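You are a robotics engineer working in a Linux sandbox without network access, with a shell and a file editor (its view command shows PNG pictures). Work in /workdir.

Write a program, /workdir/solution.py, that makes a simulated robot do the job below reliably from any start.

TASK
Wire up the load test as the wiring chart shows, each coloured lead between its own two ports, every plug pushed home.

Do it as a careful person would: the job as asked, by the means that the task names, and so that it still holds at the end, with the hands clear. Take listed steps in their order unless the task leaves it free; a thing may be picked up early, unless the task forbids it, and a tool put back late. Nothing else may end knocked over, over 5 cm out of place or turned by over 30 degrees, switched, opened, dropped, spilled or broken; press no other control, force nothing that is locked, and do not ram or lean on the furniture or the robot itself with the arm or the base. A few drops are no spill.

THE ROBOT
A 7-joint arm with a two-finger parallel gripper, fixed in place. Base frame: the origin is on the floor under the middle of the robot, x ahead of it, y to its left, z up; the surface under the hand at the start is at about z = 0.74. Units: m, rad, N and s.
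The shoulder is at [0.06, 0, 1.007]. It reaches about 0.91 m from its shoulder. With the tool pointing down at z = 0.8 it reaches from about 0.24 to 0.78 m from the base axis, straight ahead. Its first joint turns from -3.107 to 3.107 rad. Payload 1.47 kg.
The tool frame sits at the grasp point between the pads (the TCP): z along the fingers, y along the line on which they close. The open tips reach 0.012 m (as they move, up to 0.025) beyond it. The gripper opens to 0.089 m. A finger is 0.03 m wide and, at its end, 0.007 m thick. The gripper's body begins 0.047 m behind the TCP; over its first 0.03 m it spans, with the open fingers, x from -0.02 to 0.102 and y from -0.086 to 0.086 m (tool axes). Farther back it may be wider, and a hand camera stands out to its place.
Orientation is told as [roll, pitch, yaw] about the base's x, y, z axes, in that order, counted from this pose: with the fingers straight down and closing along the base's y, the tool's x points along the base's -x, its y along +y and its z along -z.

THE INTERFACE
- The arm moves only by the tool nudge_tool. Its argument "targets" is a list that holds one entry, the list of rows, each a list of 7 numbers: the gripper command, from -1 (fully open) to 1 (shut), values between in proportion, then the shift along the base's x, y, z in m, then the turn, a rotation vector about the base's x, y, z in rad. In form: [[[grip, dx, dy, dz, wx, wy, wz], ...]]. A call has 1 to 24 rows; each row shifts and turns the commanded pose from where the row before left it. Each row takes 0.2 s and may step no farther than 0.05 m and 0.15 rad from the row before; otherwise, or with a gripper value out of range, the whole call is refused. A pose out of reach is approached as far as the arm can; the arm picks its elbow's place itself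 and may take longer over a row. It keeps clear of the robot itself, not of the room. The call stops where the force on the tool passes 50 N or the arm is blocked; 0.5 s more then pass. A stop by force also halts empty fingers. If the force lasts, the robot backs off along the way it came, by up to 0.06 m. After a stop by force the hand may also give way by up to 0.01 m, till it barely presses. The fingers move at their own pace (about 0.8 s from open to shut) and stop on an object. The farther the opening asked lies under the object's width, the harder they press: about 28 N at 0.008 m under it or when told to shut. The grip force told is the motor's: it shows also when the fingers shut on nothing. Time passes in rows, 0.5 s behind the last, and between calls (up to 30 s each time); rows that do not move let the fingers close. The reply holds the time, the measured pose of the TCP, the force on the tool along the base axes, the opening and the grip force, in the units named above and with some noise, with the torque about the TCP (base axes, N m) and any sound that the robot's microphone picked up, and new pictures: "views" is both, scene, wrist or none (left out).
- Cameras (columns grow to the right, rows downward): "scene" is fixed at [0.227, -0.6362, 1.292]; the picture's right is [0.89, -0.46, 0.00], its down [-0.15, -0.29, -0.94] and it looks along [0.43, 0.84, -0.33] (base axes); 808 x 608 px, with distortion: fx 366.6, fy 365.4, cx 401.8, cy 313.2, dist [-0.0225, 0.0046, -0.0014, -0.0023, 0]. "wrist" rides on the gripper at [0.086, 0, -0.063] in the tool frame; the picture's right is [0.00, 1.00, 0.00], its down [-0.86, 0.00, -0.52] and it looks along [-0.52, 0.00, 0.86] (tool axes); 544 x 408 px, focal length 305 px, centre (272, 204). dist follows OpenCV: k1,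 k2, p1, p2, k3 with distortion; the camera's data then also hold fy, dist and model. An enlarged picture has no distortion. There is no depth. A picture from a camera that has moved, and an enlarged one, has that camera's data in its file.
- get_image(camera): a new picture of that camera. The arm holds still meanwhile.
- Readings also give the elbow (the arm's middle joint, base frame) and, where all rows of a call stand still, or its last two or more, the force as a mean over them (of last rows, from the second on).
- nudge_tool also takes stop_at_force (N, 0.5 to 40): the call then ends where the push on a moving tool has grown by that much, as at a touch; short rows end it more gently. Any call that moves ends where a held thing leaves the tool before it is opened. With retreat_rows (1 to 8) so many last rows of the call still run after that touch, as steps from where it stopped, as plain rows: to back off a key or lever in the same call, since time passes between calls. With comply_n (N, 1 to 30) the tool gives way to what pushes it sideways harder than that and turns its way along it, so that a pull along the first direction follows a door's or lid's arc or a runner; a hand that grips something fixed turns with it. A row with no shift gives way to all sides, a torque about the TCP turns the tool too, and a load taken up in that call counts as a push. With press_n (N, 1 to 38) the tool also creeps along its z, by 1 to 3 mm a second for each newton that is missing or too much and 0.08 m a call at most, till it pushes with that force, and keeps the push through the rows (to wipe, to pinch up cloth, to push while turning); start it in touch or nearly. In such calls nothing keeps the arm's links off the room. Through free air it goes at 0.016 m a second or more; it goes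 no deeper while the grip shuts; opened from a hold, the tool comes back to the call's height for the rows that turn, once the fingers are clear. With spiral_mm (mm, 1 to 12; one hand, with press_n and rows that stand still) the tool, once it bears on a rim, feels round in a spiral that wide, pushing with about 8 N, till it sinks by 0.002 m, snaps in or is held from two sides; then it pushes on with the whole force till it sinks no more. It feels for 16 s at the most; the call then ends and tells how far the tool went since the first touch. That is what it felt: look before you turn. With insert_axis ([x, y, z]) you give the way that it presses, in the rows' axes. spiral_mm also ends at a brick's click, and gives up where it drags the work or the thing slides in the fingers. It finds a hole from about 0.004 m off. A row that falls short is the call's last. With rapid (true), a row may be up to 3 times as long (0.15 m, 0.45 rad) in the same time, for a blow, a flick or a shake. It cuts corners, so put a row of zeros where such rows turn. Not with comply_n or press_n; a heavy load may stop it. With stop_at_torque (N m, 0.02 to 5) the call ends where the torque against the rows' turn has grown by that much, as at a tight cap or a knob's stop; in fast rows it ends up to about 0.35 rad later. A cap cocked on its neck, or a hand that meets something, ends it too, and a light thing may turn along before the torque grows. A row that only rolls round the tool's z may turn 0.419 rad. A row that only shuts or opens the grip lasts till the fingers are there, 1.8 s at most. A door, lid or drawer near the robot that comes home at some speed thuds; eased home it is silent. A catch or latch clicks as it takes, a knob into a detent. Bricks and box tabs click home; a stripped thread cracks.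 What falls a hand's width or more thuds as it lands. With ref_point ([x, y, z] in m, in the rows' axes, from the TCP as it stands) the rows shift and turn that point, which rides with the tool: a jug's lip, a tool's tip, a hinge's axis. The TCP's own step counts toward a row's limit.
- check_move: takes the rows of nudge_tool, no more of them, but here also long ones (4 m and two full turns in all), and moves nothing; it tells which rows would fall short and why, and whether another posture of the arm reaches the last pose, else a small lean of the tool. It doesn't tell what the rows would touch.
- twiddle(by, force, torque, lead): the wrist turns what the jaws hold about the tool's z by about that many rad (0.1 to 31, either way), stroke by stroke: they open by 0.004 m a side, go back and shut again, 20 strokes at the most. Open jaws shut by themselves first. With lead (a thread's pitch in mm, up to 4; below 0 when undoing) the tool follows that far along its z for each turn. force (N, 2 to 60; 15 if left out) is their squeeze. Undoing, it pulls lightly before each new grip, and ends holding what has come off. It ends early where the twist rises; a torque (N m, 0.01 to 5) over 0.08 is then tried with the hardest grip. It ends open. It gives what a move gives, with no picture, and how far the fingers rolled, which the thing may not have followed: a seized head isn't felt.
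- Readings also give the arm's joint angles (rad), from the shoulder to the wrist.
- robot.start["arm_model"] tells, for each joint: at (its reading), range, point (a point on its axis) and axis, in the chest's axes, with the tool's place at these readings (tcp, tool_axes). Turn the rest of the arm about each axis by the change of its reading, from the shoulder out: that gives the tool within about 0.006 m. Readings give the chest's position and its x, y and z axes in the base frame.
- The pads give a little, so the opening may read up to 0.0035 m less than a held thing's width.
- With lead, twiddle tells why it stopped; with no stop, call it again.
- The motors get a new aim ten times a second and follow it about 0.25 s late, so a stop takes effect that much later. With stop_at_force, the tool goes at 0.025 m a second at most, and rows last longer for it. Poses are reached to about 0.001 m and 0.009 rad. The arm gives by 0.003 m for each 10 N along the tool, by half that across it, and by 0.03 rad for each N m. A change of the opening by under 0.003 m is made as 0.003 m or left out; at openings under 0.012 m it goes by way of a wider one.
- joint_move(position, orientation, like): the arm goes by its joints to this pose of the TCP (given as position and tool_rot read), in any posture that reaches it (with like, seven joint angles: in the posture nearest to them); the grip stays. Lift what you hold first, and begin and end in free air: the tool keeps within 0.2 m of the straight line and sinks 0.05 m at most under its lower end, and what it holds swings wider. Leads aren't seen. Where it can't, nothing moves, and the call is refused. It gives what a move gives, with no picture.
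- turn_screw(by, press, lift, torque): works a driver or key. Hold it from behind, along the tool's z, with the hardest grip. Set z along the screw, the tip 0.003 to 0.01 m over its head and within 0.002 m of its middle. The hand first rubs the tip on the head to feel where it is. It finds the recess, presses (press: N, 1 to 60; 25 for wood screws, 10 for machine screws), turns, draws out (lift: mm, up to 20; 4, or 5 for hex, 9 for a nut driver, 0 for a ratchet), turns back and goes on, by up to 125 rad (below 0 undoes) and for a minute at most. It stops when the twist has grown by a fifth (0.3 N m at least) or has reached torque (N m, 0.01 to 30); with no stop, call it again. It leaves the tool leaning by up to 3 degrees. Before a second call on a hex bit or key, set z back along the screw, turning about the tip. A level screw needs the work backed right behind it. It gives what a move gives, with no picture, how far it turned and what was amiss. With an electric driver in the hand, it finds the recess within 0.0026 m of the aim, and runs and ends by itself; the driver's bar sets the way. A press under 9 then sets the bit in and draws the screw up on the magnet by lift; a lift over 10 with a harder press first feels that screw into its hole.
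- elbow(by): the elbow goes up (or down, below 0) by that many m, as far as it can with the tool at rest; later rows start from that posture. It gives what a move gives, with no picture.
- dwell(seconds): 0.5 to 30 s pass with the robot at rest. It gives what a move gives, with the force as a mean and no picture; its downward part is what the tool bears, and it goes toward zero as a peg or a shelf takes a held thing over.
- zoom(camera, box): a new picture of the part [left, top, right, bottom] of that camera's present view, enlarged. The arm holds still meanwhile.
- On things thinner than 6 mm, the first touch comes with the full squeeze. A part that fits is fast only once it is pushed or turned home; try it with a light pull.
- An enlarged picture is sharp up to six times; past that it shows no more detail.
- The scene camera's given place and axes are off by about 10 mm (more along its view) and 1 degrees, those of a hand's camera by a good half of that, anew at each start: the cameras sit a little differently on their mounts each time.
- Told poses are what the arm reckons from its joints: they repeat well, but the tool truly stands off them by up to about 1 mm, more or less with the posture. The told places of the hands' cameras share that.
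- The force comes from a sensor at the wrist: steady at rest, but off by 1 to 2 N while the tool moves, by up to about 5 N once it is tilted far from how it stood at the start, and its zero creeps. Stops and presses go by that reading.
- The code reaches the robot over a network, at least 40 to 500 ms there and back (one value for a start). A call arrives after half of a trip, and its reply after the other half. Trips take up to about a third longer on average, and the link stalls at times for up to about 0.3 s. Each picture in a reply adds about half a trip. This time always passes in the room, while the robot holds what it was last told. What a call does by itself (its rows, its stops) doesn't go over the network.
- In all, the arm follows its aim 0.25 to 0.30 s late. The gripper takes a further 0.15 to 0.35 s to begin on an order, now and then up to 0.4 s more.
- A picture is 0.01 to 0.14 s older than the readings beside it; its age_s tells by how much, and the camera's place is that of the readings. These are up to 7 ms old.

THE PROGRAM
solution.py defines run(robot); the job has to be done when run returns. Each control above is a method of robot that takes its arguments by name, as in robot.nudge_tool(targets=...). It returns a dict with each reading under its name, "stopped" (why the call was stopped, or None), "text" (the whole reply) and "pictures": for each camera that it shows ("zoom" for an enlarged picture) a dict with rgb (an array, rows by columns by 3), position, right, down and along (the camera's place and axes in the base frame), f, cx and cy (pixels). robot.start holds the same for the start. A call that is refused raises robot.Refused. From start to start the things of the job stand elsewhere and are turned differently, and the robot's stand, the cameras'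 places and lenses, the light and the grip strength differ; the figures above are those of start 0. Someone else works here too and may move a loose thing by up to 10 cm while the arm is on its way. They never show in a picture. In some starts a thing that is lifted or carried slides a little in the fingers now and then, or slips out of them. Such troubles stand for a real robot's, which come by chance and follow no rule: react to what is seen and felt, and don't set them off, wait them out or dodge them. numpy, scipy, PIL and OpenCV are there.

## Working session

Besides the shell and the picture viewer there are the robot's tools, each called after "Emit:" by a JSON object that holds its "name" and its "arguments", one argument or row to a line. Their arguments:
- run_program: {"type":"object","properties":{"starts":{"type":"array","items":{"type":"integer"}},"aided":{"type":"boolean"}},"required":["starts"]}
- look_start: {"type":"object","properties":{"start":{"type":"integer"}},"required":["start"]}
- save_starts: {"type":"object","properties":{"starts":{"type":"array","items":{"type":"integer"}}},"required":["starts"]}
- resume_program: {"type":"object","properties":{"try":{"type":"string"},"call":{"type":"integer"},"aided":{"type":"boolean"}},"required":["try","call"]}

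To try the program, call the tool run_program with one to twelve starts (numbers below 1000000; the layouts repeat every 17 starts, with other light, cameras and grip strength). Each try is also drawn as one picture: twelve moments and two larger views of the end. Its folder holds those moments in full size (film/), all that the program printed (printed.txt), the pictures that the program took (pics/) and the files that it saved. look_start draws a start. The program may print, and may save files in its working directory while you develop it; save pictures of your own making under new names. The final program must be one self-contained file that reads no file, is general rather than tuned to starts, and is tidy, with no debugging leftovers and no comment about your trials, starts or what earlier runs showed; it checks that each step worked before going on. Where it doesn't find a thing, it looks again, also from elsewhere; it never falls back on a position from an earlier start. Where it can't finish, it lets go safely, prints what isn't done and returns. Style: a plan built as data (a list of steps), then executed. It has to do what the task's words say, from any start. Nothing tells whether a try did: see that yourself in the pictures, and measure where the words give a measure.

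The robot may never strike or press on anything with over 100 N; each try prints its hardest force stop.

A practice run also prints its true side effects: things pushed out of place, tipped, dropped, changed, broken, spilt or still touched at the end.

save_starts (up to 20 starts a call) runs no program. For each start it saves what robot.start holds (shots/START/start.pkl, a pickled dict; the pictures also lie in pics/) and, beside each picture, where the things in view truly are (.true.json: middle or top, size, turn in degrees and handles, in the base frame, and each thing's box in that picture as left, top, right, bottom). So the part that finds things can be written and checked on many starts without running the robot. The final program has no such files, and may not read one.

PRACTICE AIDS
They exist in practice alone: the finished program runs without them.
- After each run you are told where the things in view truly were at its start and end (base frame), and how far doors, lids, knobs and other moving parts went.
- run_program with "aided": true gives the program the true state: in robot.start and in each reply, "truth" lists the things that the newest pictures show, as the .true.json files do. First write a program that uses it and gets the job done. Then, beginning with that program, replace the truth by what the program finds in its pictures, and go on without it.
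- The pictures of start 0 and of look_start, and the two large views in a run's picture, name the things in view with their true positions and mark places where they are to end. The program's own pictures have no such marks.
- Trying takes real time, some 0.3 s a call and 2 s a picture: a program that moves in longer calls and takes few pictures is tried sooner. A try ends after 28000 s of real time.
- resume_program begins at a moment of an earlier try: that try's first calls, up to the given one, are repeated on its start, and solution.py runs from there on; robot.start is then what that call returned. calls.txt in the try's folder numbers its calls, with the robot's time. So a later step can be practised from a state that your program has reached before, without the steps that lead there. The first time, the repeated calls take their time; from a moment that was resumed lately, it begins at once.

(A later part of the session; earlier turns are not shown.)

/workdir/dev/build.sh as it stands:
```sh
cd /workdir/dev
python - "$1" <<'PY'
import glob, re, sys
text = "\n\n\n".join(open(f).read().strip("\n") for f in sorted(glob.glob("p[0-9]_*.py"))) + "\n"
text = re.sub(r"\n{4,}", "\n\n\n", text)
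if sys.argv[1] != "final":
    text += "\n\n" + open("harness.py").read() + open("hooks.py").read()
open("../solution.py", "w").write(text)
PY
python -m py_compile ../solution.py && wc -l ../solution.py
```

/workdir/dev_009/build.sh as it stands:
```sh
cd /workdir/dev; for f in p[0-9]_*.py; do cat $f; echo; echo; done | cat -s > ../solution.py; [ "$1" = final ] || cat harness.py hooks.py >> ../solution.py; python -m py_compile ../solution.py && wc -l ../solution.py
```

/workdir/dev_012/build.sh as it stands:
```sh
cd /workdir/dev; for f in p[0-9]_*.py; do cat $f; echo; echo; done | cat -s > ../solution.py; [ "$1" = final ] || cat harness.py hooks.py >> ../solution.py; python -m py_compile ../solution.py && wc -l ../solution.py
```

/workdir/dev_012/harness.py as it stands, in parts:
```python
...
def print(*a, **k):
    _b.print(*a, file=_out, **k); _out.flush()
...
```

```bash
cd /workdir && cat dev/p6_scene.py; cat dev/t61.py dev/t62.py
```

```text
RAISED = 0.007


def local_to(points, place, yaw):
    """The points' places ahead of and beside a place."""
    return ((points - place) @ np.stack([heading(yaw), heading(yaw + np.pi / 2)], axis=1)).T


class Scene:
    """The loose plugs, and as points all that may be in the fingers' way, from several views of the bench."""

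    def __init__(self, patches, row, seated):
        self.row = row
        self.level = row.origin[2] - LYING_BELOW_PORTS
        self.plugs, sightings = [], []
        for colour in COLOURS:
            seen = [(patch, plug) for patch in patches for plug in plugs_in(patch, colour, self.level)]
            groups = grouped([plug for _, plug in seen if row.out(plug.middle) > 0.015], 0.015)
            groups.sort(key=lambda group: sum(plug.misfit - MISFIT_LIMIT for plug in group))
            groups = groups[:2 - list(seated.values()).count(colour)]
            self.plugs += [group[0] for group in groups]
            sightings += [(patch, plug) for patch, plug in seen if any(plug in group for group in groups)]
        parts = self.cords(patches, sightings)
        for plug in self.plugs:
            body = grid(plug.front, -plug.axis, heading(plug.yaw + np.pi / 2),
                        np.arange(0, 0.037, 0.002), np.arange(-0.005, 0.006, 0.002)).reshape(-1, 3)
            parts.append((plug.colour, np.concatenate([body, np.linspace(plug.front, plug.tip, 18)])))
        for port, colour in seated.items():
            body = grid(row.point(PORT_ALONG[port]), -row.inward, row.right,
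                        np.arange(0, 0.046, 0.001), np.arange(-0.005, 0.006, 0.002))
            stub = np.linspace(row.point(PORT_ALONG[port], 0.046), row.point(PORT_ALONG[port], 0.06), 14)
            parts.append((colour, np.concatenate([body.reshape(-1, 3), stub])))
        self.points = np.concatenate([points for _, points in parts])
        self.colours = np.repeat([colour for colour, _ in parts], [len(points) for _, points in parts])
        self.raised = self.points[:, 2] > self.level + RAISED

    def cords(self, patches, sightings):
        """For each colour, the points in space that show this colour in all views that see them."""
        flat = grid(self.row.point(0.0, 0.0, -LYING_BELOW_PORTS), self.row.right, -self.row.inward,
                    np.arange(-0.2, 0.9, 0.002), np.arange(0.014, 0.36, 0.002))
        heights = np.arange(-0.008, 0.05, 0.004)
        common = np.full((len(heights), *flat.shape[:2]), 255, np.uint8)
        views = np.zeros(common.shape, np.uint8)
        for patch in patches:
            marks = np.zeros(patch.valid.shape, np.uint8)
            plugs = [plug for source, plug in sightings if source is patch]
            for bit, colour in enumerate(COLOURS):
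                shown = patch.share(colour) > (0.62 if colour == "black" else 0.45)
                for plug in (plug for plug in plugs if colour in (plug.colour, "black")):
                    near = shown & (np.linalg.norm(patch.points - plug.middle, axis=-1) < 0.045)
                    along, gap, _ = plug.sight(patch.eye, patch.points[near])
                    shown[near] = (gap > np.where(along < 0.006, 0.009, 0.004)) | (np.abs(along + 0.008) > 0.03)
                marks |= cv2.dilate(shown.astype(np.uint8), np.ones((3, 3))) << bit
            marks[~patch.valid | (self.row.out(patch.points) < 0.012)] = 255
            for layer, height in enumerate(heights):
                cells = patch.cells(flat + UP * height).astype(np.float32)
                seen = cv2.remap(marks, cells, None, cv2.INTER_NEAREST, borderValue=255)
                common[layer] &= seen
                views[layer] += seen != 255
        parts = []
        for bit, colour in enumerate(COLOURS):
            filled = (common >> bit & 1) * (views >= 2)
            count = filled.sum(axis=0)
            height = np.tensordot(heights, filled, 1)[count > 1] / count[count > 1]
            parts.append((colour, flat[count > 1] + height[:, None] * UP))
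        return parts

    def cord_behind(self, plug):
        """Places and headings (towards the plug) along the first stretch of its cord, where that lies low."""
        own = self.points[(self.colours == plug.colour) & ~self.raised]
        place, yaw, trail, lost = plug.rear, plug.yaw, [], 0
        while len(trail) < 14 and lost < 3:
            place = place - 0.008 * heading(yaw)
            ahead, beside = local_to(own, place, yaw)
            near = (np.abs(ahead) < 0.005) & (np.abs(beside) < 0.007)
            lost = 0 if near.any() else lost + 1
            if near.any():
                place = place + beside[near].mean() * heading(yaw + np.pi / 2)
                yaw -= 0.6 * np.arctan2(beside[near].mean(), 0.008)
                trail.append((place, yaw))
        return trail

    def cord_from(self, colour, anchor, plug):
        """Places on a cord, each with the heading towards its far end (at the plug, if seen) and the length to it."""
        points = self.points[self.colours == colour][::2]
        if len(points) < 20:
            return []
        gaps = np.linalg.norm(points[:, None, :2] - points[:, :2], axis=-1)
        hops = (gaps + (gaps > 0.02)) * (gaps < 0.07)  # A hop over a hidden stretch costs a whole metre more.
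        costs = dijkstra(hops, indices=np.linalg.norm(points - anchor, axis=1).argmin())
        farness = -np.linalg.norm(points - plug.tip, axis=1) if plug else np.where(np.isfinite(costs), costs, 0.0) % 1
        beyond = dijkstra(hops, indices=farness.argmax())
        places = []
        for index in np.flatnonzero(np.isfinite(beyond))[::3]:
            near = gaps[index] < 0.017
            if near.sum() > 10 and points[index, 2] < self.level + 0.028:
                spread = (points[near] - points[near].mean(axis=0))[:, :2]
                way = np.linalg.svd(spread)[2][0]
                way *= -np.sign((beyond[near] % 1) @ spread @ way)
                places.append((points[gaps[index] < 0.007].mean(axis=0), np.arctan2(way[1], way[0]), beyond[index] % 1))
        return places

    def along_cord(self, colour):
        return Clutter(self.points, self.raised, self.colours == colour)

    def around(self, plug):
        """What lies near a plug, without the plug itself and its cord's first stretch."""
        own = np.array([*np.linspace(plug.tip, plug.rear, 12), *(place for place, _ in self.cord_behind(plug))])
        near = np.linalg.norm(self.points - plug.middle, axis=1) < 0.3
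        points, raised = self.points[near], self.raised[near]
        mine = (self.colours[near] == plug.colour) & ~raised
        mine &= np.linalg.norm(points[:, None, :2] - own[:, :2], axis=-1).min(axis=1) < 0.007
        return Clutter(points[~mine], raised[~mine])


@dataclass
class Clutter:
    """Points of things that may be in the way, which of them stand off the bench, and which are to be gripped."""
    points: np.ndarray
    raised: np.ndarray
    wanted: np.ndarray = False

    def under_fingers(self, place, yaw, opening):
        """How much would be under or between fingers that came down here; raised cords between them count less."""
        ahead, beside = np.abs(local_to(self.points, place, yaw))
        between = beside < opening / 2 - 0.001
        weight = np.where(self.raised & between, 0.1, 1.0) * ~(self.wanted & between)
        return weight[(ahead < 0.017) & (beside < opening / 2 + 0.008)].sum()

    def over_plug(self, plug, margin=0.0):
        """How much stands in the way of taking a plug and lifting it."""
        ahead, beside = local_to(self.points, plug.front - GRIP_BEHIND_FRONT * plug.axis, plug.yaw)
        fingers = (np.abs(ahead) < 0.017 + margin) & (np.abs(beside) < PICK_OPENING / 2 + 0.008 + margin)
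        above = self.raised & (np.abs(ahead - 0.002) < 0.042 + margin) & (np.abs(beside) < 0.009 + margin)
        return np.maximum(fingers, above * np.where(np.abs(ahead - 0.004) < 0.021 + margin, 1.0, 0.2)).sum()


FINGERTIP = np.array([0.0, 0.0, 0.025])
GRIP_BEHIND_FRONT = 0.021
PICK_OPENING = 0.020


@dataclass
class Hold:
    """A plug in the jaws: its pin's tip in the tool frame and the tool's tilt at which the pin is level."""
    tip: np.ndarray
    tilt: float

    @property
    def axis(self):
        return np.array([-np.cos(self.tilt), 0.0, np.sin(self.tilt)])

    def pose(self, tip, yaw, lean=0.0, dip=0.0):
        axes = tool_axes(yaw, self.tilt - dip, lean)
        return Pose(tip - axes @ self.tip, axes)

    def slid(self, ahead, deeper, tilt):
        """The hold after a shift and a turn about the middle of the pads."""
        pivot = self.tip - (PIN_LENGTH + GRIP_BEHIND_FRONT) * self.axis
        return Hold(pivot + [-ahead, 0.0, deeper] + turn([0.0, tilt, 0.0]) @ (self.tip - pivot), self.tilt + tilt)


def hold_of(plug, pose):
    tip, axis = (plug.tip - pose.place) @ pose.axes, plug.axis @ pose.axes
    return Hold(tip * [1, 0, 1], np.arctan2(axis[2], -axis[0]))


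def held_edges(view, pose, hold):
    """Where the eye sees the held plug's shoulders and its pin's end against the bench, in the tool frame."""
    cell = 0.0002
    along, across = np.arange(-0.034, 0.03, cell), np.arange(-34, 35) * cell
    strip = view.sample(grid(pose.point(hold.tip * [1, 0, 1]), pose.axes[:, 1], pose.axes @ hold.axis, across, along))
    low, grey = strip.min(axis=-1), np.log(strip.mean(axis=-1) + 15)
    slope = np.abs(ndimage.gaussian_filter(grey, (3, 1), order=(0, 1)))
    options = []
    for middle in np.flatnonzero(np.abs(across) < 0.0027):
        sides = np.log(low[:, np.abs(np.abs(across - across[middle]) - 0.0035) < 0.0006].mean(axis=1) + 15)
        rise = ndimage.gaussian_filter1d(sides, 5, order=1) * (along < 0.012)
        shoulder = int(rise.argmax())
        walls, ground = (image[shoulder + 20:shoulder + 38].mean(axis=0) for image in (slope, grey))
        pin = np.sqrt(walls[middle - 10:middle - 7].max() * walls[middle + 8:middle + 11].max())
        # Unlike a finger's edge, the pin has the same bare bench on both sides.
        bare = np.exp(-((ground[middle - 13] - ground[middle + 13]) / 0.15) ** 2)
        if rise[shoulder] > 0.02:
            options.append((rise[shoulder] * pin * bare, middle, shoulder))
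    if not options:
        return []
    _, middle, shoulder = max(options)
    fall = ndimage.gaussian_filter1d(slope[:, middle - 10:middle + 11].mean(axis=1), 4, order=1)
    end = shoulder + 28 + int(fall[shoulder + 28:shoulder + 110].argmin())
    marks = [shoulder, end] if fall[end] < -0.001 else [shoulder]
    return [hold.tip * [1, 0, 1] + [0.0, across[middle], 0.0] + along[mark] * hold.axis for mark in marks]


def refined(hold, eye, edges):
    """The likeliest hold near this one that shows these edges."""
    rays = [unit((edge - eye) * [1, 0, 1]) for edge in edges]

    def errors(x):
        tried = hold.slid(*x)
        shoulder = tried.tip - PIN_LENGTH * tried.axis + 0.005 * np.cross([0.0, -1.0, 0.0], tried.axis)
        misses = [np.cross(ray, spot - eye)[1] - size
                  for ray, spot, size in zip(rays, (shoulder, tried.tip), (0.0, 0.0008))]
        return np.concatenate([np.array(misses) / 0.0002, x / [0.003, 0.0012, 0.06]])

    found = hold.slid(*least_squares(errors, np.zeros(3), x_scale=[0.001, 0.001, 0.02]).x)
    return Hold(found.tip * [1, 0, 1] + edges[-1] * [0, 1, 0], found.tilt)
import sys
r, a, b = sys.argv[1], int(sys.argv[2]), int(sys.argv[3])
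L = [l.split() for l in open(f'runs/{r}/calls.txt') if l[0].isdigit()]
code = dict(nudge_tool='', dwell='d', get_image='I', zoom='Z', joint_move='J', check_move='c', elbow='e')
out = ''; last = 0; line = []
for n, t, _, name in L:
    n, t = int(n), float(t)
    if a <= n <= b:
        line.append(code[name] if code[name] else '%.0f' % (t - last) if t - last > 1.5 else '.')
    last = t
import re
s = ' '.join(line); print(s)
import sys, glob, json, cv2, numpy as np
r, cols, w = sys.argv[1], int(sys.argv[2]), int(sys.argv[3])
tiles = []
for n in sys.argv[4:]:
    f = glob.glob(f'runs/{r}/pics/{int(n):03d}_*.png')[0]
    print(n, json.load(open(f[:-3] + 'json'))['position'])
    t = cv2.resize(cv2.imread(f)[::-1, ::-1], (w, w * 3 // 4)); cv2.putText(t, n, (3, 14), 0, .5, (0, 255, 255), 1); tiles.append(t)
while len(tiles) % cols: tiles.append(tiles[0] * 0)
cv2.imwrite('v/a.png', np.vstack([np.hstack(tiles[i:i + cols]) for i in range(0, len(tiles), cols)]))
```

```bash
cd /workdir && cat > solution.py <<'E'
def run(robot):
    print(robot.start["text"])
E
cat runs/032_start100/printed.txt runs/033_start100/printed.txt | cut -c1-400; head -5 runs/033_start100/calls.txt; cat runs/031_start100/printed.txt
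```

```text
clock: 1288.5
position: [0.1491, 0.5245, 0.7663]
tool_rot: [-0.003, -0.053, 1.113]
contact_force: [0.4, -1.0, 0.5]
torque: [0.15, 0.08, 0.03]
opening: 0.0125
finger_force: 27.7
joint angles: [2.056, 0.607, -0.675, 2.012, 0.578, 0.667, 3.046]
elbow: [-0.005, 0.1929, 1.2238]
joints allow a turn about the tool's z of: [0.0, -6.283]
chest position: [-0.0001, -0.0, 1.0071]
chest axes: [[1.0, 0.0, 0.0], [0.0, 1.0, 0.0], [0.0, 0.0, 1.0]]
stopped in row 12: the force on the tool changed by as much as was asked; the commanded pose now lies on the row's line, as far along as the tool got
clock: 1289.6
position: [0.1491, 0.5245, 0.7663]
tool_rot: [-0.004, -0.051, 1.114]
contact_force: [0.3, -1.0, 0.4]
mean force: [0.23, -0.79, 0.26]
torque: [0.13, 0.07, 0.02]
opening: 0.0125
finger_force: 28.3
joint angles: [2.056, 0.607, -0.675, 2.012, 0.578, 0.667, 3.046]
elbow: [-0.005, 0.1929, 1.
clock: 1320.1
position: [0.1491, 0.5245, 0.7877]
tool_rot: [-0.002, -0.053, 1.11]
contact_force: [0.2, -1.0, 0.2]
torque: [0.15, 0.05, 0.01]
opening: 0.0888
finger_force: 0.1
joint angles: [2.101, 0.572, -0.735, 2.012, 0.555, 0.712, 3.063]
elbow: [-0.007, 0.1829, 1.2318]
out of reach, approached as far as the arm can: row 1 (row 1: the arm would meet the robot's body; short by 0.036 m and 0.0 rad)
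joints allow a turn about the tool's z of: [0.0, -6.283]
chest position: [-0.0001, -0.0, 1.0071]
chest axes: [[1.0, 0.0, 0.0], [0.0, 1.0, 0.0], [0.0, 0.0, 1.0]]
clock: 1321.2
position: [0.1491, 0.5245, 0.7877]
tool_rot: [-0.002, -0.053, 1.11]
contact_force: [0.4, -0.8, 0.3]
mean force: [0.3, -0.71, 0.24]
torque: [0.12, 0.08, 0.01]
opening: 0.0888
finger_force: 0.0
joint angles: [2.101, 0.572, -0.735, 2.012, 0.555, 0.712, 3.063]
elbow: [-0.007, 0.1829, 1.231
1 2.1 s joint_move
2 5.2 s nudge_tool
3 6.4 s dwell
4 6.5 s get_image
5 9.3 s nudge_tool
```

Emit:
{"name": "resume_program", "arguments": {
  "try": "031_start100",
  "call": 784
}}

```text
start 100: the program ran to its end; ended at 1327 s after 0 calls; force stops 0; side effects: none; picture: runs/034_start100/film.png
truly, at the start (base frame, m): red lead middle [0.185, 0.326, 0.742]; red plug middle [0.229, 0.461, 0.746], turned -32.0 degrees; red plug middle [0.287, 0.425, 0.746], turned -32.0 degrees; yellow lead middle [0.12, 0.394, 0.742]; yellow plug middle [0.124, 0.537, 0.746], turned -15.0 degrees; yellow plug middle [0.19, 0.518, 0.746], turned -15.0 degrees; black lead middle [0.385, 0.181, 0.742]; black plug middle [0.445, 0.309, 0.746], turned -39.0 degrees; black plug middle [0.498, 0.267, 0.746], turned -39.0 degrees; green lead middle [0.292, 0.369, 0.742]; green plug middle [0.345, 0.507, 0.746], turned -63.0 degrees; green plug middle [0.377, 0.447, 0.746], turned -63.0 degrees; orange lead middle [0.581, -0.032, 0.742]; orange plug middle [0.633, 0.1, 0.746], turned -35.0 degrees; orange plug middle [0.688, 0.061, 0.746], turned -35.0 degrees; blue lead middle [0.455, 0.117, 0.742]
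truly, at the end (base frame, m): red lead middle [0.212, 0.53, 0.762]; red plug middle [0.337, 0.571, 0.786], turned -45.0 degrees; red plug middle [0.235, 0.674, 0.786], turned -45.0 degrees; yellow lead middle [0.266, 0.381, 0.751]; yellow plug middle [0.15, 0.525, 0.746], turned -6.0 degrees; yellow plug middle [0.461, 0.446, 0.786], turned -45.0 degrees; black lead middle [0.431, 0.263, 0.751]; black plug middle [0.449, 0.334, 0.746], turned -40.0 degrees; black plug middle [0.492, 0.417, 0.786], turned -45.0 degrees; green lead middle [0.385, 0.347, 0.762]; green plug middle [0.401, 0.507, 0.786], turned -45.0 degrees; green plug middle [0.521, 0.387, 0.786], turned -45.0 degrees; orange lead middle [0.534, 0.212, 0.769]; orange plug middle [0.551, 0.358, 0.786], turned 137.0 degrees; orange plug middle [0.67, 0.239, 0.786], turned -45.0 degrees; blue lead middle [0.538, 0.193, 0.764]
clock: 1327.2
position: [0.0993, 0.3579, 1.0066]
tool_rot: [0.002, -0.149, 1.005]
contact_force: [0.0, -0.4, 0.2]
torque: [0.06, 0.01, 0.01]
opening: 0.0888
finger_force: 0.1
joint angles: [1.763, -0.518, -0.223, 2.431, -0.209, 1.1, -2.501]
elbow: [0.091, -0.0971, 1.2868]
chest position: [-0.0001, -0.0, 1.0071]
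chest axes: [[1.0, 0.0, 0.0], [0.0, 1.0, 0.0], [0.0, 0.0, 1.0]]
```

```bash
cd /workdir && tail -2 runs/031_start100/calls.txt; python dev/t61.py 031_start100 1 2000 | fold -w 220
```

```text
1618 2807.1 s nudge_tool
1619 2809.9 s joint_move
J 3 d I 3 d I 3 d I 2 d I 2 d I 2 J 2 d I 2 d I 2 d I 3 d I 4 d I 2 d I 3 d I 2 d I J 2 d I 2 d I J 2 c d I . d I 3 2 . . . 4 6 2 d Z 5 d Z . . . . . . . . . . . . . . 2 2 2 . . 4 . d Z 2 d I 2 d I 2 d I 3 d I J 2 d I 2 
d I J 2 c d I 2 d I 3 2 . 2 . 4 5 d Z 5 d Z . . . . . . . . . . . . . . 2 2 . . 4 . d Z 3 d I 2 d I 2 d I 2 d I J 2 d I 2 d I J 2 c d I . d I 3 2 . . . 4 2 d Z 5 d Z . . . . . . . . . . . . . 2 2 3 . . 4 . d Z 2 d I 2 d 
I 2 d I 2 d I J 2 d I 2 d I 9 c d I . d I 3 2 . . . 4 6 6 . d Z 5 d Z . . . . . . . . . . . . . 2 2 . . 4 . d Z 3 d I 2 d I 2 d I 2 d I J 2 d I 2 d I J 2 c d I . d I 3 2 . 2 . 4 3 d Z 5 d Z . . . . . . . . . . . . . . 2 
2 . . 4 . d Z 2 d I 2 d I 2 d I 2 d I J 2 d I 2 d I 9 c d I . d I 3 2 . . . 4 4 d Z 5 d Z . . . . . . . . . . . . . . . 2 2 . . 4 . d Z 2 d I 2 d I 2 d I 2 d I J 2 d I 2 d I J 2 c d I . d I 3 2 . . . 4 6 5 d Z 5 d Z . . 
. . . . . . . . . . . . . 2 2 2 . . 4 . d Z 3 d I 2 d I 2 d I 2 d I J 2 d I 2 d I 10 c d I . d I 3 2 . . . 4 6 2 d Z 5 d Z . . . . . . . . . . . . . 2 2 3 . . 4 . d Z . J 2 d I 2 d I 2 d I 2 d I J 2 d I 2 d I 9 c d I . d
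 I 3 2 . . . 4 4 d Z 5 d Z . . . . . . . . . . . . . . 2 2 2 . . 5 . d Z 3 d I 2 d I 2 d I 2 d I J 2 d I 2 d I J 2 c d I . d I 3 2 . . . 4 6 5 d Z 5 d Z . . . . . . . . . . . . . . . 2 2 . . 4 . d Z . d I 2 d I 2 d I 2 d
 I J 2 d I 2 d I 8 c 3 2 . 2 3 2 2 . . 2 3 . . 4 2 d I 2 d I 2 d I 2 d I J . d I 2 d I 9 c 3 2 . . 4 2 2 . . 2 3 . . 4 . J 2 d I 2 d I 2 d I 2 d I J . d I 2 d I J 3 c . c 3 2 . . 4 . 3 . 2 2 . . . . . . . . . . . . . . 2
 . . . . . . . . . . . . . J 2 d I 2 d I 2 d I 2 d I J 2 d I 2 d I J 3 c d I . d I 3 2 . . . 4 3 d Z 4 d Z . . . . . . . . . . . . . . 2 2 . 2 4 . d Z 2 d I 2 d I 2 d I 2 d I J 2 d I 2 d I J 3 c 2 J 2 c d I 2 d I . 2 . .
 . 4 3 d I 2 d I 3 d I 2 d I J 2 d I 2 d I J 3 c 3 2 . . 2 2 2 . . 2 3 . . 4 3 d I 2 d I 2 d I 2 d I J . d I 2 d I 8 c d I . d I . 2 . . . 4 . J 2 d I 2 d I 3 d I 2 d I J 2 d I 3 d I 8 c d I . d I . 2 . 2 . 4 . J 2 d I 2
 d I 2 d I 2 d I J . d I 2 d I 8 c 3 2 . 2 2 2 . . 2 3 . . 4 . J 2 d I 2 d I 2 d I 2 d I J 2 d I 2 d I 8 c d I . d I . 2 . . 2 4 . J 2 d I 2 d I 2 d I 2 d I J . d I 2 d I 8 c d I . d I 2 2 . . . 4 . J 2 d I 2 d I 2 d I 2
 d I J 2 d I 2 d I J 2 c 3 2 . . . 2 3 . . 4 2 c 3 2 . . 2 2 2 . 2 2 4 . . 4 3 d I 2 d I 2 d I 2 d I J 2 d I 2 d I 8 c d I . d I 3 . . . 2 2 . 2 . . 4 3 . 4 2 . . 2 3 . . 4 . J 2 d I 2 d I 2 d I 2 d I J . d I 2 d I 8 c d
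 I . d I . 2 . . 2 4 . J 2 d I 2 d I 2 d I 2 d I J . d I 2 d I J 3 c 3 2 . . 3 2 3 . . 2 3 . . 4 3 d I 2 d I 2 d I 2 d I J 2 d I 2 d I 8 c d I . d I 3 2 . . 2 2 . 2 2 2 . 4 2 . 4 2 2 4 2 . . 2 3 . 2 4 . J 3 d I 2 d I 3 d
 I 2 d I J 2 d I 2 d I J 2 c d I 2 d I . 2 . . . 4 3 d I 2 d I 3 d I 2 d I J 2 d I 2 d I J 2 c 3 2 . . . 2 3 . 2 4 2 c 3 2 . . 4 2 2 . 2 2 3 . 2 5 3 d I 2 d I 3 d I 2 d I J 2 d I 2 d I 8 c d I . d I 3 2 . . 2 . . . 2 2 .
 . 3 2 . . 3 2 . . . 2 2 . . 4 . J 2 d I 2 d I 2 d I 2 d I J . d I 2 d I 7 c d I . d I . 2 . . . 4 . J 2 d I 2 d I 2 d I 2 d I J 2 d I 2 d I 7 c 4 . . . 3 2 2 . 2 2 3 . 2 4 . J 2 d I 2 d I 3 d I 2 d I J 2 d I 2 d I 8 c d
 I . d I 3 2 . . . 4 6 5 d Z 4 d Z . . . . . . . . . . . . . 2 2 2 . 2 4 . d Z 2 d Z . d Z . d Z . d Z . d Z . d Z . d Z . d Z . d Z . d Z . J 3 d Z 2 d Z . J
```

Emit:
{"name": "resume_program", "arguments": {
  "try": "031_start100",
  "call": 1200
}}

```text
start 100: the program ran to its end; ended at 2069 s after 0 calls; force stops 0; side effects: none; picture: runs/035_start100/film.png
truly, at the start (base frame, m): red lead middle [0.185, 0.326, 0.742]; red plug middle [0.229, 0.461, 0.746], turned -32.0 degrees; red plug middle [0.287, 0.425, 0.746], turned -32.0 degrees; yellow lead middle [0.12, 0.394, 0.742]; yellow plug middle [0.124, 0.537, 0.746], turned -15.0 degrees; yellow plug middle [0.19, 0.518, 0.746], turned -15.0 degrees; black lead middle [0.385, 0.181, 0.742]; black plug middle [0.445, 0.309, 0.746], turned -39.0 degrees; black plug middle [0.498, 0.267, 0.746], turned -39.0 degrees; green lead middle [0.292, 0.369, 0.742]; green plug middle [0.345, 0.507, 0.746], turned -63.0 degrees; green plug middle [0.377, 0.447, 0.746], turned -63.0 degrees; orange lead middle [0.581, -0.032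, 0.742]; orange plug middle [0.633, 0.1, 0.746], turned -35.0 degrees; orange plug middle [0.688, 0.061, 0.746], turned -35.0 degrees; blue lead middle [0.455, 0.117, 0.742]
truly, at the end (base frame, m): red lead middle [0.212, 0.531, 0.761]; red plug middle [0.337, 0.571, 0.786], turned -45.0 degrees; red plug middle [0.235, 0.674, 0.786], turned -45.0 degrees; yellow lead middle [0.284, 0.456, 0.761]; yellow plug middle [0.27, 0.638, 0.786], turned -45.0 degrees; yellow plug middle [0.461, 0.446, 0.786], turned -45.0 degrees; black lead middle [0.412, 0.273, 0.749]; black plug middle [0.418, 0.354, 0.746], turned -41.0 degrees; black plug middle [0.492, 0.417, 0.786], turned -45.0 degrees; green lead middle [0.388, 0.352, 0.763]; green plug middle [0.401, 0.507, 0.786], turned -45.0 degrees; green plug middle [0.521, 0.387, 0.786], turned -46.0 degrees; orange lead middle [0.54, 0.211, 0.771]; orange plug middle [0.551, 0.357, 0.786], turned 136.0 degrees; orange plug middle [0.67, 0.239, 0.786], turned -45.0 degrees; blue lead middle [0.541, 0.187, 0.764]
taken
```

```bash
cd /workdir && python - <<'E'
L=[l.split() for l in open('runs/031_start100/calls.txt') if l[0].isdigit()]
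T=[(int(n),float(t),nm) for n,t,_,nm in L]
print('J',[(T[i][0],round(T[i][1]-T[i-1][1],1)) for i in range(1,len(T)) if T[i][2]=='joint_move'])
print('hover',[(T[i+3][0],round(T[i+3][1]-T[i+2][1],1)) for i in range(1,len(T)-4) if T[i][2]=='check_move' and T[i+1][2]=='dwell'])
print('go',[(T[i-1][0],round(T[i-1][1]-T[i-2][1],1)) for i in range(2,len(T)-4) if T[i][2]=='check_move'])
print('lower',[(T[i+1][0],round(T[i+1][1]-T[i][1],1),round(T[i+2][1]-T[i+1][1],1)) for i in range(2,len(T)-4) if T[i][2]=='check_move' and T[i+1][2]=='nudge_tool'])
E
cat runs/035_start100/printed.txt | head -14
```

```text
J [(18, 6.5), (43, 7.3), (50, 16.3), (106, 7.3), (113, 14.7), (167, 7.2), (174, 15.9), (228, 7.2), (289, 7.2), (296, 13.7), (350, 7.2), (411, 7.3), (418, 14.3), (475, 7.3), (525, 6.8), (538, 7.3), (599, 7.3), (606, 13.2), (662, 7.2), (697, 7.3), (721, 6.9), (734, 7.3), (741, 12.2), (784, 7.1), (797, 7.2), (804, 11.9), (858, 7.3), (865, 11.7), (869, 6.7), (895, 7.4), (902, 12.4), (931, 7.3), (952, 7.0), (965, 7.3), (986, 7.0), (999, 7.3), (1022, 7.1), (1035, 7.3), (1056, 6.9), (1069, 7.3), (1090, 7.0), (1103, 7.3), (1110, 11.5), (1151, 7.2), (1188, 6.9), (1201, 7.3), (1222, 7.0), (1235, 7.3), (1242, 12.0), (1271, 7.3), (1312, 7.1), (1325, 7.3), (1332, 10.0), (1358, 7.2), (1365, 10.6), (1406, 7.3), (1447, 6.6), (1460, 7.2), (1481, 6.3), (1494, 7.3), (1518, 7.0), (1531, 7.2), (1611, 7.1), (1619, 2.8)]
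hover [(55, 1.2), (118, 2.0), (179, 1.2), (239, 1.3), (301, 1.2), (361, 1.3), (423, 1.3), (486, 1.2), (549, 1.2), (611, 1.2), (809, 1.3), (874, 2.0), (942, 1.2), (976, 1.2), (1046, 1.2), (1080, 1.3), (1162, 1.2), (1212, 1.5), (1282, 1.2), (1337, 2.0), (1417, 1.3), (1471, 1.2), (1542, 1.3)]
go [(51, 2.3), (114, 2.1), (175, 2.1), (235, 9.2), (297, 2.1), (357, 9.3), (419, 2.1), (482, 10.1), (545, 9.2), (607, 2.1), (669, 8.1), (704, 9.0), (742, 2.9), (744, 1.3), (805, 2.9), (866, 3.4), (870, 2.2), (903, 2.8), (938, 7.6), (972, 8.2), (1006, 7.6), (1042, 8.3), (1076, 7.8), (1111, 1.8), (1123, 2.3), (1158, 7.8), (1208, 7.8), (1243, 2.9), (1278, 7.9), (1333, 2.1), (1366, 2.0), (1378, 1.9), (1413, 8.4), (1467, 6.7), (1501, 7.3), (1538, 7.8)]
lower [(671, 2.7, 1.9), (706, 2.9, 1.7), (744, 1.3, 0.1), (746, 2.7, 2.1), (868, 2.3, 6.7), (905, 2.7, 2.2), (1008, 2.7, 1.6), (1113, 2.7, 1.7), (1125, 2.9, 2.2), (1245, 2.8, 2.3), (1368, 2.7, 2.3), (1380, 2.7, 2.2), (1503, 3.6, 1.5)]
taken
```

Emit:
{"name": "resume_program", "arguments": {
  "try": "031_start100",
  "call": 874
}}

```text
start 100: the program ran to its end; ended at 1485 s after 0 calls; force stops 0; side effects: none; picture: runs/036_start100/film.png
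truly, at the start (base frame, m): red lead middle [0.185, 0.326, 0.742]; red plug middle [0.229, 0.461, 0.746], turned -32.0 degrees; red plug middle [0.287, 0.425, 0.746], turned -32.0 degrees; yellow lead middle [0.12, 0.394, 0.742]; yellow plug middle [0.124, 0.537, 0.746], turned -15.0 degrees; yellow plug middle [0.19, 0.518, 0.746], turned -15.0 degrees; black lead middle [0.385, 0.181, 0.742]; black plug middle [0.445, 0.309, 0.746], turned -39.0 degrees; black plug middle [0.498, 0.267, 0.746], turned -39.0 degrees; green lead middle [0.292, 0.369, 0.742]; green plug middle [0.345, 0.507, 0.746], turned -63.0 degrees; green plug middle [0.377, 0.447, 0.746], turned -63.0 degrees; orange lead middle [0.581, -0.032, 0.742]; orange plug middle [0.633, 0.1, 0.746], turned -35.0 degrees; orange plug middle [0.688, 0.061, 0.746], turned -35.0 degrees; blue lead middle [0.455, 0.117, 0.742]
truly, at the end (base frame, m): red lead middle [0.212, 0.531, 0.761]; red plug middle [0.337, 0.571, 0.786], turned -45.0 degrees; red plug middle [0.235, 0.674, 0.786], turned -45.0 degrees; yellow lead middle [0.285, 0.456, 0.761]; yellow plug middle [0.27, 0.638, 0.786], turned -45.0 degrees; yellow plug middle [0.461, 0.446, 0.786], turned -45.0 degrees; black lead middle [0.431, 0.263, 0.751]; black plug middle [0.449, 0.334, 0.746], turned -40.0 degrees; black plug middle [0.492, 0.417, 0.786], turned -45.0 degrees; green lead middle [0.385, 0.347, 0.762]; green plug middle [0.401, 0.507, 0.786], turned -45.0 degrees; green plug middle [0.521, 0.387, 0.786], turned -45.0 degrees; orange lead middle [0.534, 0.212, 0.769]; orange plug middle [0.551, 0.358, 0.786], turned 137.0 degrees; orange plug middle [0.67, 0.239, 0.786], turned -45.0 degrees; blue lead middle [0.538,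 0.193, 0.764]
clock: 1485.1
position: [0.4394, 0.3261, 0.8212]
tool_rot: [0.005, -0.143, 0.906]
contact_force: [-0.2, -0.3, 0.2]
torque: [0.04, 0.01, 0.02]
opening: 0.02
finger_force: 0.1
joint angles: [0.714, 0.239, -0.01, 2.246, 0.073, 0.517, 2.876]
elbow: [0.151, 0.0779, 1.2788]
joints allow a turn about the tool's z of: [0.175, -6.283]
chest position: [-0.0001, -0.0, 1.0071]
chest axes: [[1.0, 0.0, 0.0001], [0.0, 1.0, 0.0], [-0.0001, 0.0, 1.0]]
```

```bash
cd /workdir && cat runs/036_start100/printed.txt | head -16
```

```text
clock: 1485.1
position: [0.4394, 0.3261, 0.8212]
tool_rot: [0.005, -0.143, 0.906]
contact_force: [-0.2, -0.3, 0.2]
torque: [0.04, 0.01, 0.02]
opening: 0.02
finger_force: 0.1
joint angles: [0.714, 0.239, -0.01, 2.246, 0.073, 0.517, 2.876]
elbow: [0.151, 0.0779, 1.2788]
joints allow a turn about the tool's z of: [0.175, -6.283]
chest position: [-0.0001, -0.0, 1.0071]
chest axes: [[1.0, 0.0, 0.0001], [0.0, 1.0, 0.0], [-0.0001, 0.0, 1.0]]
```

```bash
cd /workdir && bash dev/build.sh; cat dev/rep.py
```

```text
1525 ../solution.py
import sys,re
only='-f' in sys.argv
for run in [a for a in sys.argv[1:] if a[0]!='-']:
    txt=open(f'/workdir/runs/{run}/out.txt').read()
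    print('==',run,'steps',txt.count('STEP '),'shifts',txt.count(') shift '),*re.findall(r'SEATED .*|Stopped.*|Not done.*|NOTHING SEEN|^\w*Error.*|^\S*Trouble.*',txt,re.M)[-2:],*re.findall(r'real \d+',txt))
    for blk in txt.split('STEP ')[1:]:
        L=blk.split('\n'); g=re.match(r"\('(\w+)', (\d+)\) (\w+) (\S+)",L[0]); o=f'{g.group(1)[:3]}{g.group(2)}'.ljust(6)
        c=re.search(r'\[(\d+)\]',blk); o+=f'#{c.group(1)} ' if c else ''; odd=g.group(3)!='plug_in'
        P=[]
        for l in L:
            if l.startswith('>> measure'):
                g=re.search(r'\[(\S+), (\S+), (\S+)\] yaw (\S+) misfit (\S+) moved (\S+)',l); o+=f'({float(g.group(1)):.0f},{float(g.group(2)):.0f},{float(g.group(3)):.0f}) y{g.group(4)} m{g.group(5)}'
            if l.startswith('>> grasped'):
                g=re.search(r'dz (\S+) .* tilt (\S+) open (\S+)',l); o+=f' dz{g.group(1)} t{float(g.group(2)):.0f} o{float(g.group(3))*1e3:.1f}'
            if l.startswith('>> inspect'): o+=' I'+l[11:].replace(', ',','); odd|='U' in o[-60:] and o.count(' I')>1
            if l.startswith('>> port'):
                g=re.search(r'r (\S+) u (\S+) match (\S+)',l); o+=' P%s,%s,%s'%g.groups()
            if l.startswith('>> push '): P.append([float(x) for x in re.search(r'd (\S+) r (\S+) u (\S+)  F (\S+) r (\S+) u (\S+)',l).groups()])
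            if l.startswith('>> pushed'):
                fr=[p[3] for p in P if 5<p[0]<11]
                o+=f' {"S" if "True" in l else "U"} fr{max(fr,default=0):.0f} F{max(p[3] for p in P):.0f} d{P[-1][0]} r{P[-1][1]} u{P[-1][2]}'; P=[]; odd|='True' not in l
            if l.startswith(('>> landed','>> brushed')): o+=l[2:]; odd=True
            if l.startswith('>> gap') and ' G' not in o: o+=' G'+l.split()[-1]
            if l.startswith('>> touch') and odd: o+=' dz'+l[9:]
            if l.startswith('>> shift'): o+=' '+re.sub(r'\.\d\b','',l[3:]).replace(', ',',') if l.startswith('>> shift ') else l[11:]
        tr=[l.split(') ',1)[-1][:60] for l in L if l.startswith('TROUBLE')]
        if tr or odd or not only: print(o,*tr)
```

Emit:
{"name": "run_program", "arguments": {
  "starts": [100,95]
}}

```text
start 100: the program ran to its end; ended at 1643 s after 977 calls; force stops 0; side effects: none; picture: runs/037_start100/film.png
truly, at the start (base frame, m): red lead middle [0.185, 0.326, 0.742]; red plug middle [0.229, 0.461, 0.746], turned -32.0 degrees; red plug middle [0.287, 0.425, 0.746], turned -32.0 degrees; yellow lead middle [0.12, 0.394, 0.742]; yellow plug middle [0.124, 0.537, 0.746], turned -15.0 degrees; yellow plug middle [0.19, 0.518, 0.746], turned -15.0 degrees; black lead middle [0.385, 0.181, 0.742]; black plug middle [0.445, 0.309, 0.746], turned -39.0 degrees; black plug middle [0.498, 0.267, 0.746], turned -39.0 degrees; green lead middle [0.292, 0.369, 0.742]; green plug middle [0.345, 0.507, 0.746], turned -63.0 degrees; green plug middle [0.377, 0.447, 0.746], turned -63.0 degrees; orange lead middle [0.581, -0.032, 0.742]; orange plug middle [0.633, 0.1, 0.746], turned -35.0 degrees; orange plug middle [0.688, 0.061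, 0.746], turned -35.0 degrees; blue lead middle [0.455, 0.117, 0.742]
truly, at the end (base frame, m): red lead middle [0.212, 0.531, 0.761]; red plug middle [0.337, 0.571, 0.786], turned -45.0 degrees; red plug middle [0.235, 0.673, 0.786], turned -45.0 degrees; yellow lead middle [0.285, 0.456, 0.761]; yellow plug middle [0.27, 0.638, 0.786], turned -45.0 degrees; yellow plug middle [0.462, 0.446, 0.786], turned -45.0 degrees; black lead middle [0.355, 0.375, 0.761]; black plug middle [0.369, 0.539, 0.786], turned -45.0 degrees; black plug middle [0.492, 0.417, 0.786], turned -45.0 degrees; green lead middle [0.382, 0.352, 0.762]; green plug middle [0.401, 0.507, 0.786], turned -45.0 degrees; green plug middle [0.521, 0.387, 0.786], turned -45.0 degrees; orange lead middle [0.533, 0.212, 0.769]; orange plug middle [0.55, 0.357, 0.786], turned 137.0 degrees; orange plug middle [0.67, 0.239, 0.786], turned -45.0 degrees; blue lead middle [0.538, 0.193, 0.764]

start 95: the program ran to its end; ended at 2927 s after 1575 calls; force stops 0; side effects: none; picture: runs/037_start95/film.png
truly, at the start (base frame, m): red lead middle [0.362, 0.158, 0.742]; red plug middle [0.464, 0.257, 0.746], turned -60.0 degrees; red plug middle [0.498, 0.198, 0.746], turned -60.0 degrees; yellow lead middle [0.394, 0.313, 0.742]; yellow plug middle [0.509, 0.355, 0.746], turned -61.0 degrees; yellow plug middle [0.542, 0.295, 0.746], turned -61.0 degrees; black lead middle [0.383, -0.044, 0.745]; black plug middle [0.519, 0.001, 0.746], turned -80.0 degrees; black plug middle [0.524, -0.07, 0.746], turned -88.0 degrees; green lead middle [0.389, 0.016, 0.742]; green plug middle [0.494, 0.112, 0.746], turned -61.0 degrees; green plug middle [0.527, 0.052, 0.746],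 turned -63.0 degrees; orange lead middle [0.342, -0.317, 0.742]; orange plug middle [0.467, -0.247, 0.746], turned -75.0 degrees; orange plug middle [0.485, -0.313, 0.746], turned -75.0 degrees; blue lead middle [0.347, -0.111, 0.743]
truly, at the end (base frame, m): red lead middle [0.459, 0.335, 0.761]; red plug middle [0.591, 0.41, 0.786], turned -90.0 degrees; red plug middle [0.592, 0.265, 0.786], turned -90.0 degrees; yellow lead middle [0.476, 0.24, 0.765]; yellow plug middle [0.593, 0.36, 0.786], turned -90.0 degrees; yellow plug middle [0.592, 0.089, 0.786], turned -90.0 degrees; black lead middle [0.5, 0.073, 0.773]; black plug middle [0.592, 0.22, 0.786], turned -89.0 degrees; black plug middle [0.592, 0.047, 0.786], turned -90.0 degrees; green lead middle [0.471, 0.092, 0.754]; green plug middle [0.592, 0.175, 0.786], turned -90.0 degrees; green plug middle [0.592, 0.005, 0.786], turned -90.0 degrees; orange lead middle [0.478, -0.116, 0.77]; orange plug middle [0.592, -0.037, 0.786], turned 90.0 degrees; orange plug middle [0.592, -0.205, 0.786], turned -90.0 degrees; blue lead middle [0.503, -0.112, 0.778]
```

```bash
cd /workdir && python - <<'E'
import glob,json,os,numpy as np
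L=[l.split() for l in open('runs/031_start100/calls.txt') if l[0].isdigit()]
calls=[int(n) for n,t,_,nm in L if nm in('get_image','zoom')]
fs=sorted([f for f in glob.glob('runs/031_start100/pics/*.json') if not os.path.basename(f).startswith('000')],key=lambda f:int(os.path.basename(f).split('_')[0]))
print(len(calls),len(fs))
P=[np.array(json.load(open(f))['position']) for f in fs]
out=[]
for i,(c,f,p) in enumerate(zip(calls,fs,P)):
    if c<40: continue
    z='Z' if 'zoom' in f else ''
    if not z and abs(p[2]-1.066)<0.004: continue
    out.append(f"{c}{z}:{p[2]:.3f}"+(f"/{np.linalg.norm((p-P[i-1])[:2]):.3f}" if not z and c-calls[i-1]==3 else ''))
print(' '.join(out))
E
python dev/rep.py -f 037_start100 037_start95
```

```text
295 295
54:0.894 57:0.873/0.058 67Z:0.935 70Z:0.859 93Z:1.037 117:0.894 120:0.873/0.060 129Z:0.938 132Z:0.855 154Z:1.038 178:0.894 181:0.874/0.059 190Z:0.936 193Z:0.856 215Z:1.038 238:0.894 241:0.874/0.059 252Z:0.939 255Z:0.857 276Z:1.038 300:0.894 303:0.874/0.061 312Z:0.937 315Z:0.858 337Z:1.038 360:0.894 363:0.873/0.061 372Z:0.936 375Z:0.859 398Z:1.038 422:0.894 425:0.874/0.060 435Z:0.938 438Z:0.856 462Z:1.038 485:0.894 488:0.874/0.061 498Z:0.937 501Z:0.856 523Z:1.037 548:0.895 551:0.873/0.062 560Z:0.937 563Z:0.858 586Z:1.037 610:0.893 613:0.874/0.060 623Z:0.937 626Z:0.859 649Z:1.038 808:0.894 811:0.875/0.060 820Z:0.936 823Z:0.860 845Z:1.038 873:0.893 876:0.873/0.060 941:0.894 944:0.874/0.060 975:0.893 978:0.875/0.060 1045:0.893 1048:0.874/0.063 1079:0.893 1082:0.874/0.061 1161:0.895 1164:0.873/0.061 1211:0.894 1214:0.873/0.059 1281:0.893 1284:0.874/0.060 1336:0.893 1339:0.873/0.060 1416:0.892 1419:0.874/0.058 1470:0.893 1473:0.874/0.059 1541:0.892 1544:0.874/0.061 1554Z:0.936 1557Z:0.854 1579Z:1.037 1582Z:1.038 1585Z:1.037 1588Z:1.038 1591Z:1.038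 1594Z:1.037 1597Z:1.038 1600Z:1.037 1603Z:1.038 1606Z:1.038 1609Z:1.038 1614Z:1.038 1617Z:1.037
== 037_start100 steps 16 shifts 3 SEATED 12 gaps [1.0, 1.0, 0.5, 0.0, 0.5, 0.5, 0.0, 0.0, 2.0, 0.5, 0.5, 1.5] real 1501
bla3  #667  shift [401,124] -10 -> [425,184] -17 (96,0.014,0) dz0.3 dz-2.1
yel1  #702  shift [62,199] 89 -> [41,178] 0 (5,0.02,0) dz0.6 dz-1.6
bla3  #825  shift [398,182] 7 -> [428,182] -17 (49,0.014,0) dz0.7 dz-2.1
bla3  #862  the plug is not where it was seen
== 037_start95 steps 31 shifts 17 SEATED 12 gaps [2.0, 1.0, 0.5, 0.0, 0.0, 1.0, 0.0, 0.0, 1.0, 1.0, 1.0, 1.0] real 2902
blu11 #747  shift [358,50] -19 -> [420,112] 17 (14,0.02,12) dz11.1 shift TUG shift [363,95] -> [345,203] 79 dz5.3 something is under the fingers the lead is not in the jaws
blu11 #790  shift [371,57] -23 -> [433,120] 17 (24,0.02,1) dz-0.5 dz0.5
blu11 #827  shift TUG shift [363,98] -> [336,204] 73 dz-0.6 dz-0.0
blu11 #864  shift [372,63] -30 -> [426,118] 17 (24,0.02,14) dz-0.9 dz-1.2
blu11 #901  shift [385,65] -28 -> [439,119] 0 (112,0.014,12) dz1.3 dz-2.3
blu11 #938  shift TUG shift [355,121] -> [337,230] 87 dz-0.6 dz1.1
blu11 #975  shift [369,72] -27 -> [423,126] 17 (66,0.014,1) dz-0.8 dz0.8
blu11 #1011 (384,78,3) y-18 m0.02 landed 12.0 dz11.6 dz11.5 landed 24.0 dz13.3 dz11.6 something is under the fingers
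blu11 #1058 (376,72,0) y-19 m0.04 landed 12.0 dz3.9 dz3.1 landed 24.0 dz20.9 dz2.9 dz2.9 t8 o12.3 shift [666,130] -0 -> [666,130] 0 putdown dz9.2 the plug has moved in the jaws
blu11 #1118  shift [628,132] -52 -> [658,132] 0 (4,0.02,0) dz-0.6 dz-2.2
blu11 #1156  shift TUG shift [591,138] -> [530,230] 50 dz-0.7 dz-2.4
blu11 #1194  shift [545,226] -82 -> [583,188] 0 (5,0.02,0) dz-0.4 dz-1.6
blu11 #1231  shift [585,180] -67 -> [615,180] 0 (4,0.02,0) dz-0.4 dz-2.3
blu11 #1268  shift TUG shift [578,183] -> [496,256] 57 dz-0.6 dz-0.7
blu11 #1306  shift [519,261] -100 -> [590,190] -2 (4,0.02,0) dz-0.4 dz-2.3
blu11 #1343  shift [587,183] -73 -> [617,183] 0 (15,0.02,0) dz-0.6 dz-2.3
blu11 #1380  shift TUG shift [444,168] -> [417,211] 207 dz-0.6 dz-2.7
blu11 #1417  shift [605,171] -64 -> [635,171] 0 (5,0.02,0) dz-0.5 dz-2.2
blu11 #1454  shift [605,176] -68 -> [635,176] 0 (15,0.02,0) dz-0.2 dz-1.6
```

View /workdir/runs/031_start100/film.png

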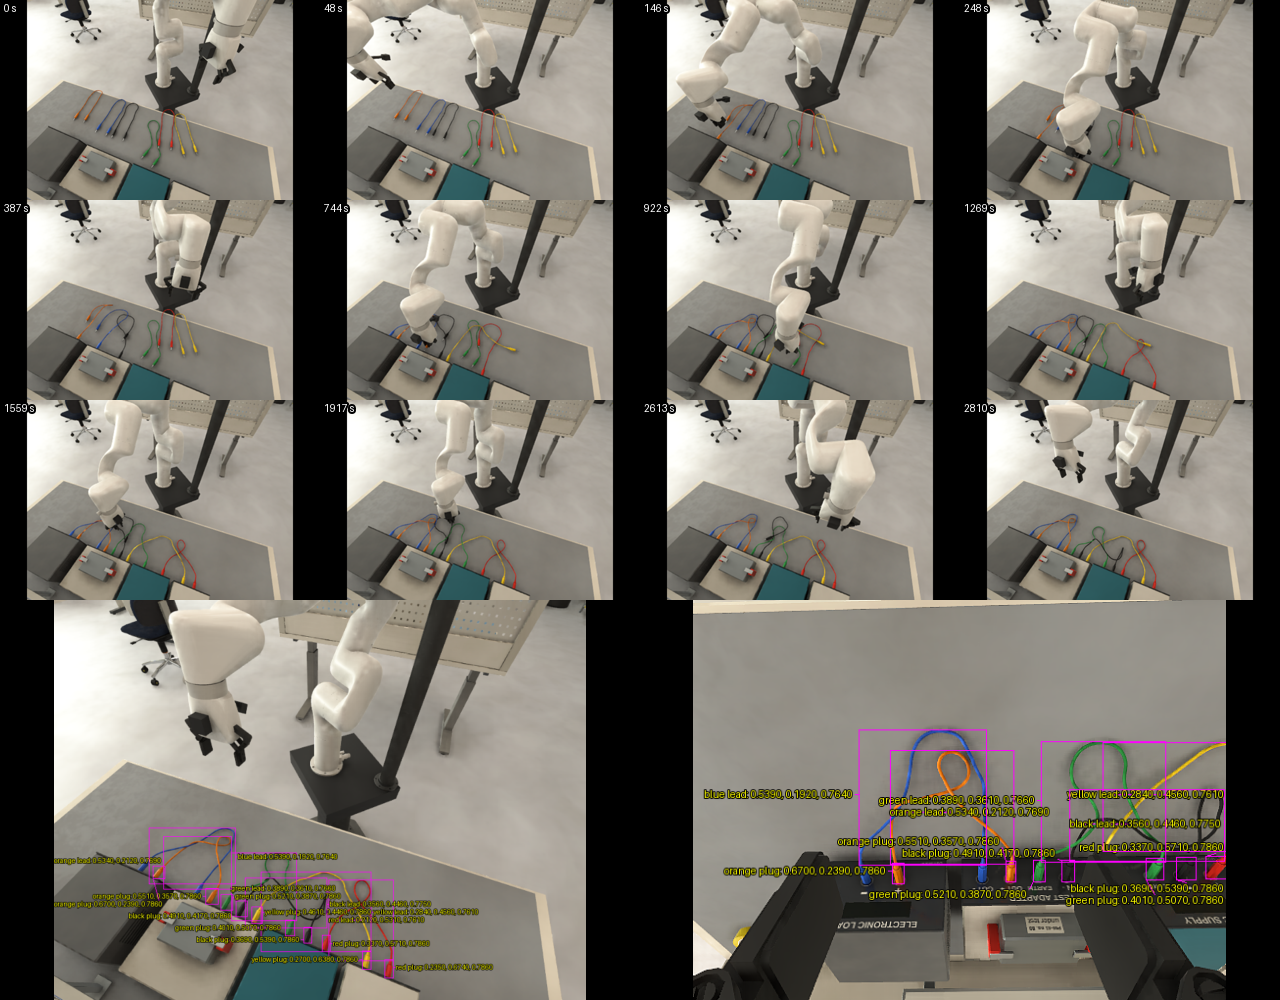

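```bash
cd /workdir && cat > solution.py <<'E'
def run(robot):
    print(robot.start["text"])
E
```

```text
(no output)
```

Emit:
{"name": "resume_program", "arguments": {
  "try": "031_start100",
  "call": 750
}}

```text
start 100: the program ran to its end; ended at 1284 s after 0 calls; force stops 0; side effects: wj yellow lead a is still touched; picture: runs/038_start100/film.png
truly, at the start (base frame, m): red lead middle [0.185, 0.326, 0.742]; red plug middle [0.229, 0.461, 0.746], turned -32.0 degrees; red plug middle [0.287, 0.425, 0.746], turned -32.0 degrees; yellow lead middle [0.12, 0.394, 0.742]; yellow plug middle [0.124, 0.537, 0.746], turned -15.0 degrees; yellow plug middle [0.19, 0.518, 0.746], turned -15.0 degrees; black lead middle [0.385, 0.181, 0.742]; black plug middle [0.445, 0.309, 0.746], turned -39.0 degrees; black plug middle [0.498, 0.267, 0.746], turned -39.0 degrees; green lead middle [0.292, 0.369, 0.742]; green plug middle [0.345, 0.507, 0.746], turned -63.0 degrees; green plug middle [0.377, 0.447, 0.746], turned -63.0 degrees; orange lead middle [0.581, -0.032, 0.742]; orange plug middle [0.633, 0.1, 0.746], turned -35.0 degrees; orange plug middle [0.688, 0.061, 0.746], turned -35.0 degrees; blue lead middle [0.455, 0.117, 0.742]
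truly, at the end (base frame, m): red lead middle [0.212, 0.53, 0.762]; red plug middle [0.337, 0.571, 0.786], turned -45.0 degrees; red plug middle [0.235, 0.674, 0.786], turned -45.0 degrees; yellow lead middle [0.263, 0.385, 0.755]; yellow plug middle [0.15, 0.524, 0.76], turned -26.0 degrees; yellow plug middle [0.461, 0.446, 0.786], turned -45.0 degrees; black lead middle [0.431, 0.263, 0.751]; black plug middle [0.449, 0.334, 0.746], turned -40.0 degrees; black plug middle [0.492, 0.417, 0.786], turned -45.0 degrees; green lead middle [0.385, 0.347, 0.762]; green plug middle [0.401, 0.507, 0.786], turned -45.0 degrees; green plug middle [0.521, 0.387, 0.786], turned -45.0 degrees; orange lead middle [0.534, 0.212, 0.769]; orange plug middle [0.551, 0.358, 0.786], turned 137.0 degrees; orange plug middle [0.67, 0.239, 0.786], turned -45.0 degrees; blue lead middle [0.538, 0.193, 0.764]
clock: 1284.0
position: [0.1493, 0.5249, 0.7789]
tool_rot: [-0.003, -0.053, 1.113]
contact_force: [0.2, -0.9, -0.1]
torque: [0.13, 0.03, 0.01]
opening: 0.0125
finger_force: 27.7
joint angles: [2.075, 0.585, -0.703, 2.012, 0.557, 0.689, 3.06]
elbow: [-0.005, 0.1869, 1.2288]
out of reach, approached as far as the arm can: row 15 (row 15: the arm would meet the robot's body; short by 0.002 m and 0.105 rad)
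joints allow a turn about the tool's z of: [0.0, -6.283]
chest position: [-0.0001, -0.0, 1.0071]
chest axes: [[1.0, 0.0001, 0.0], [-0.0001, 1.0, 0.0], [0.0, 0.0, 1.0]]
```

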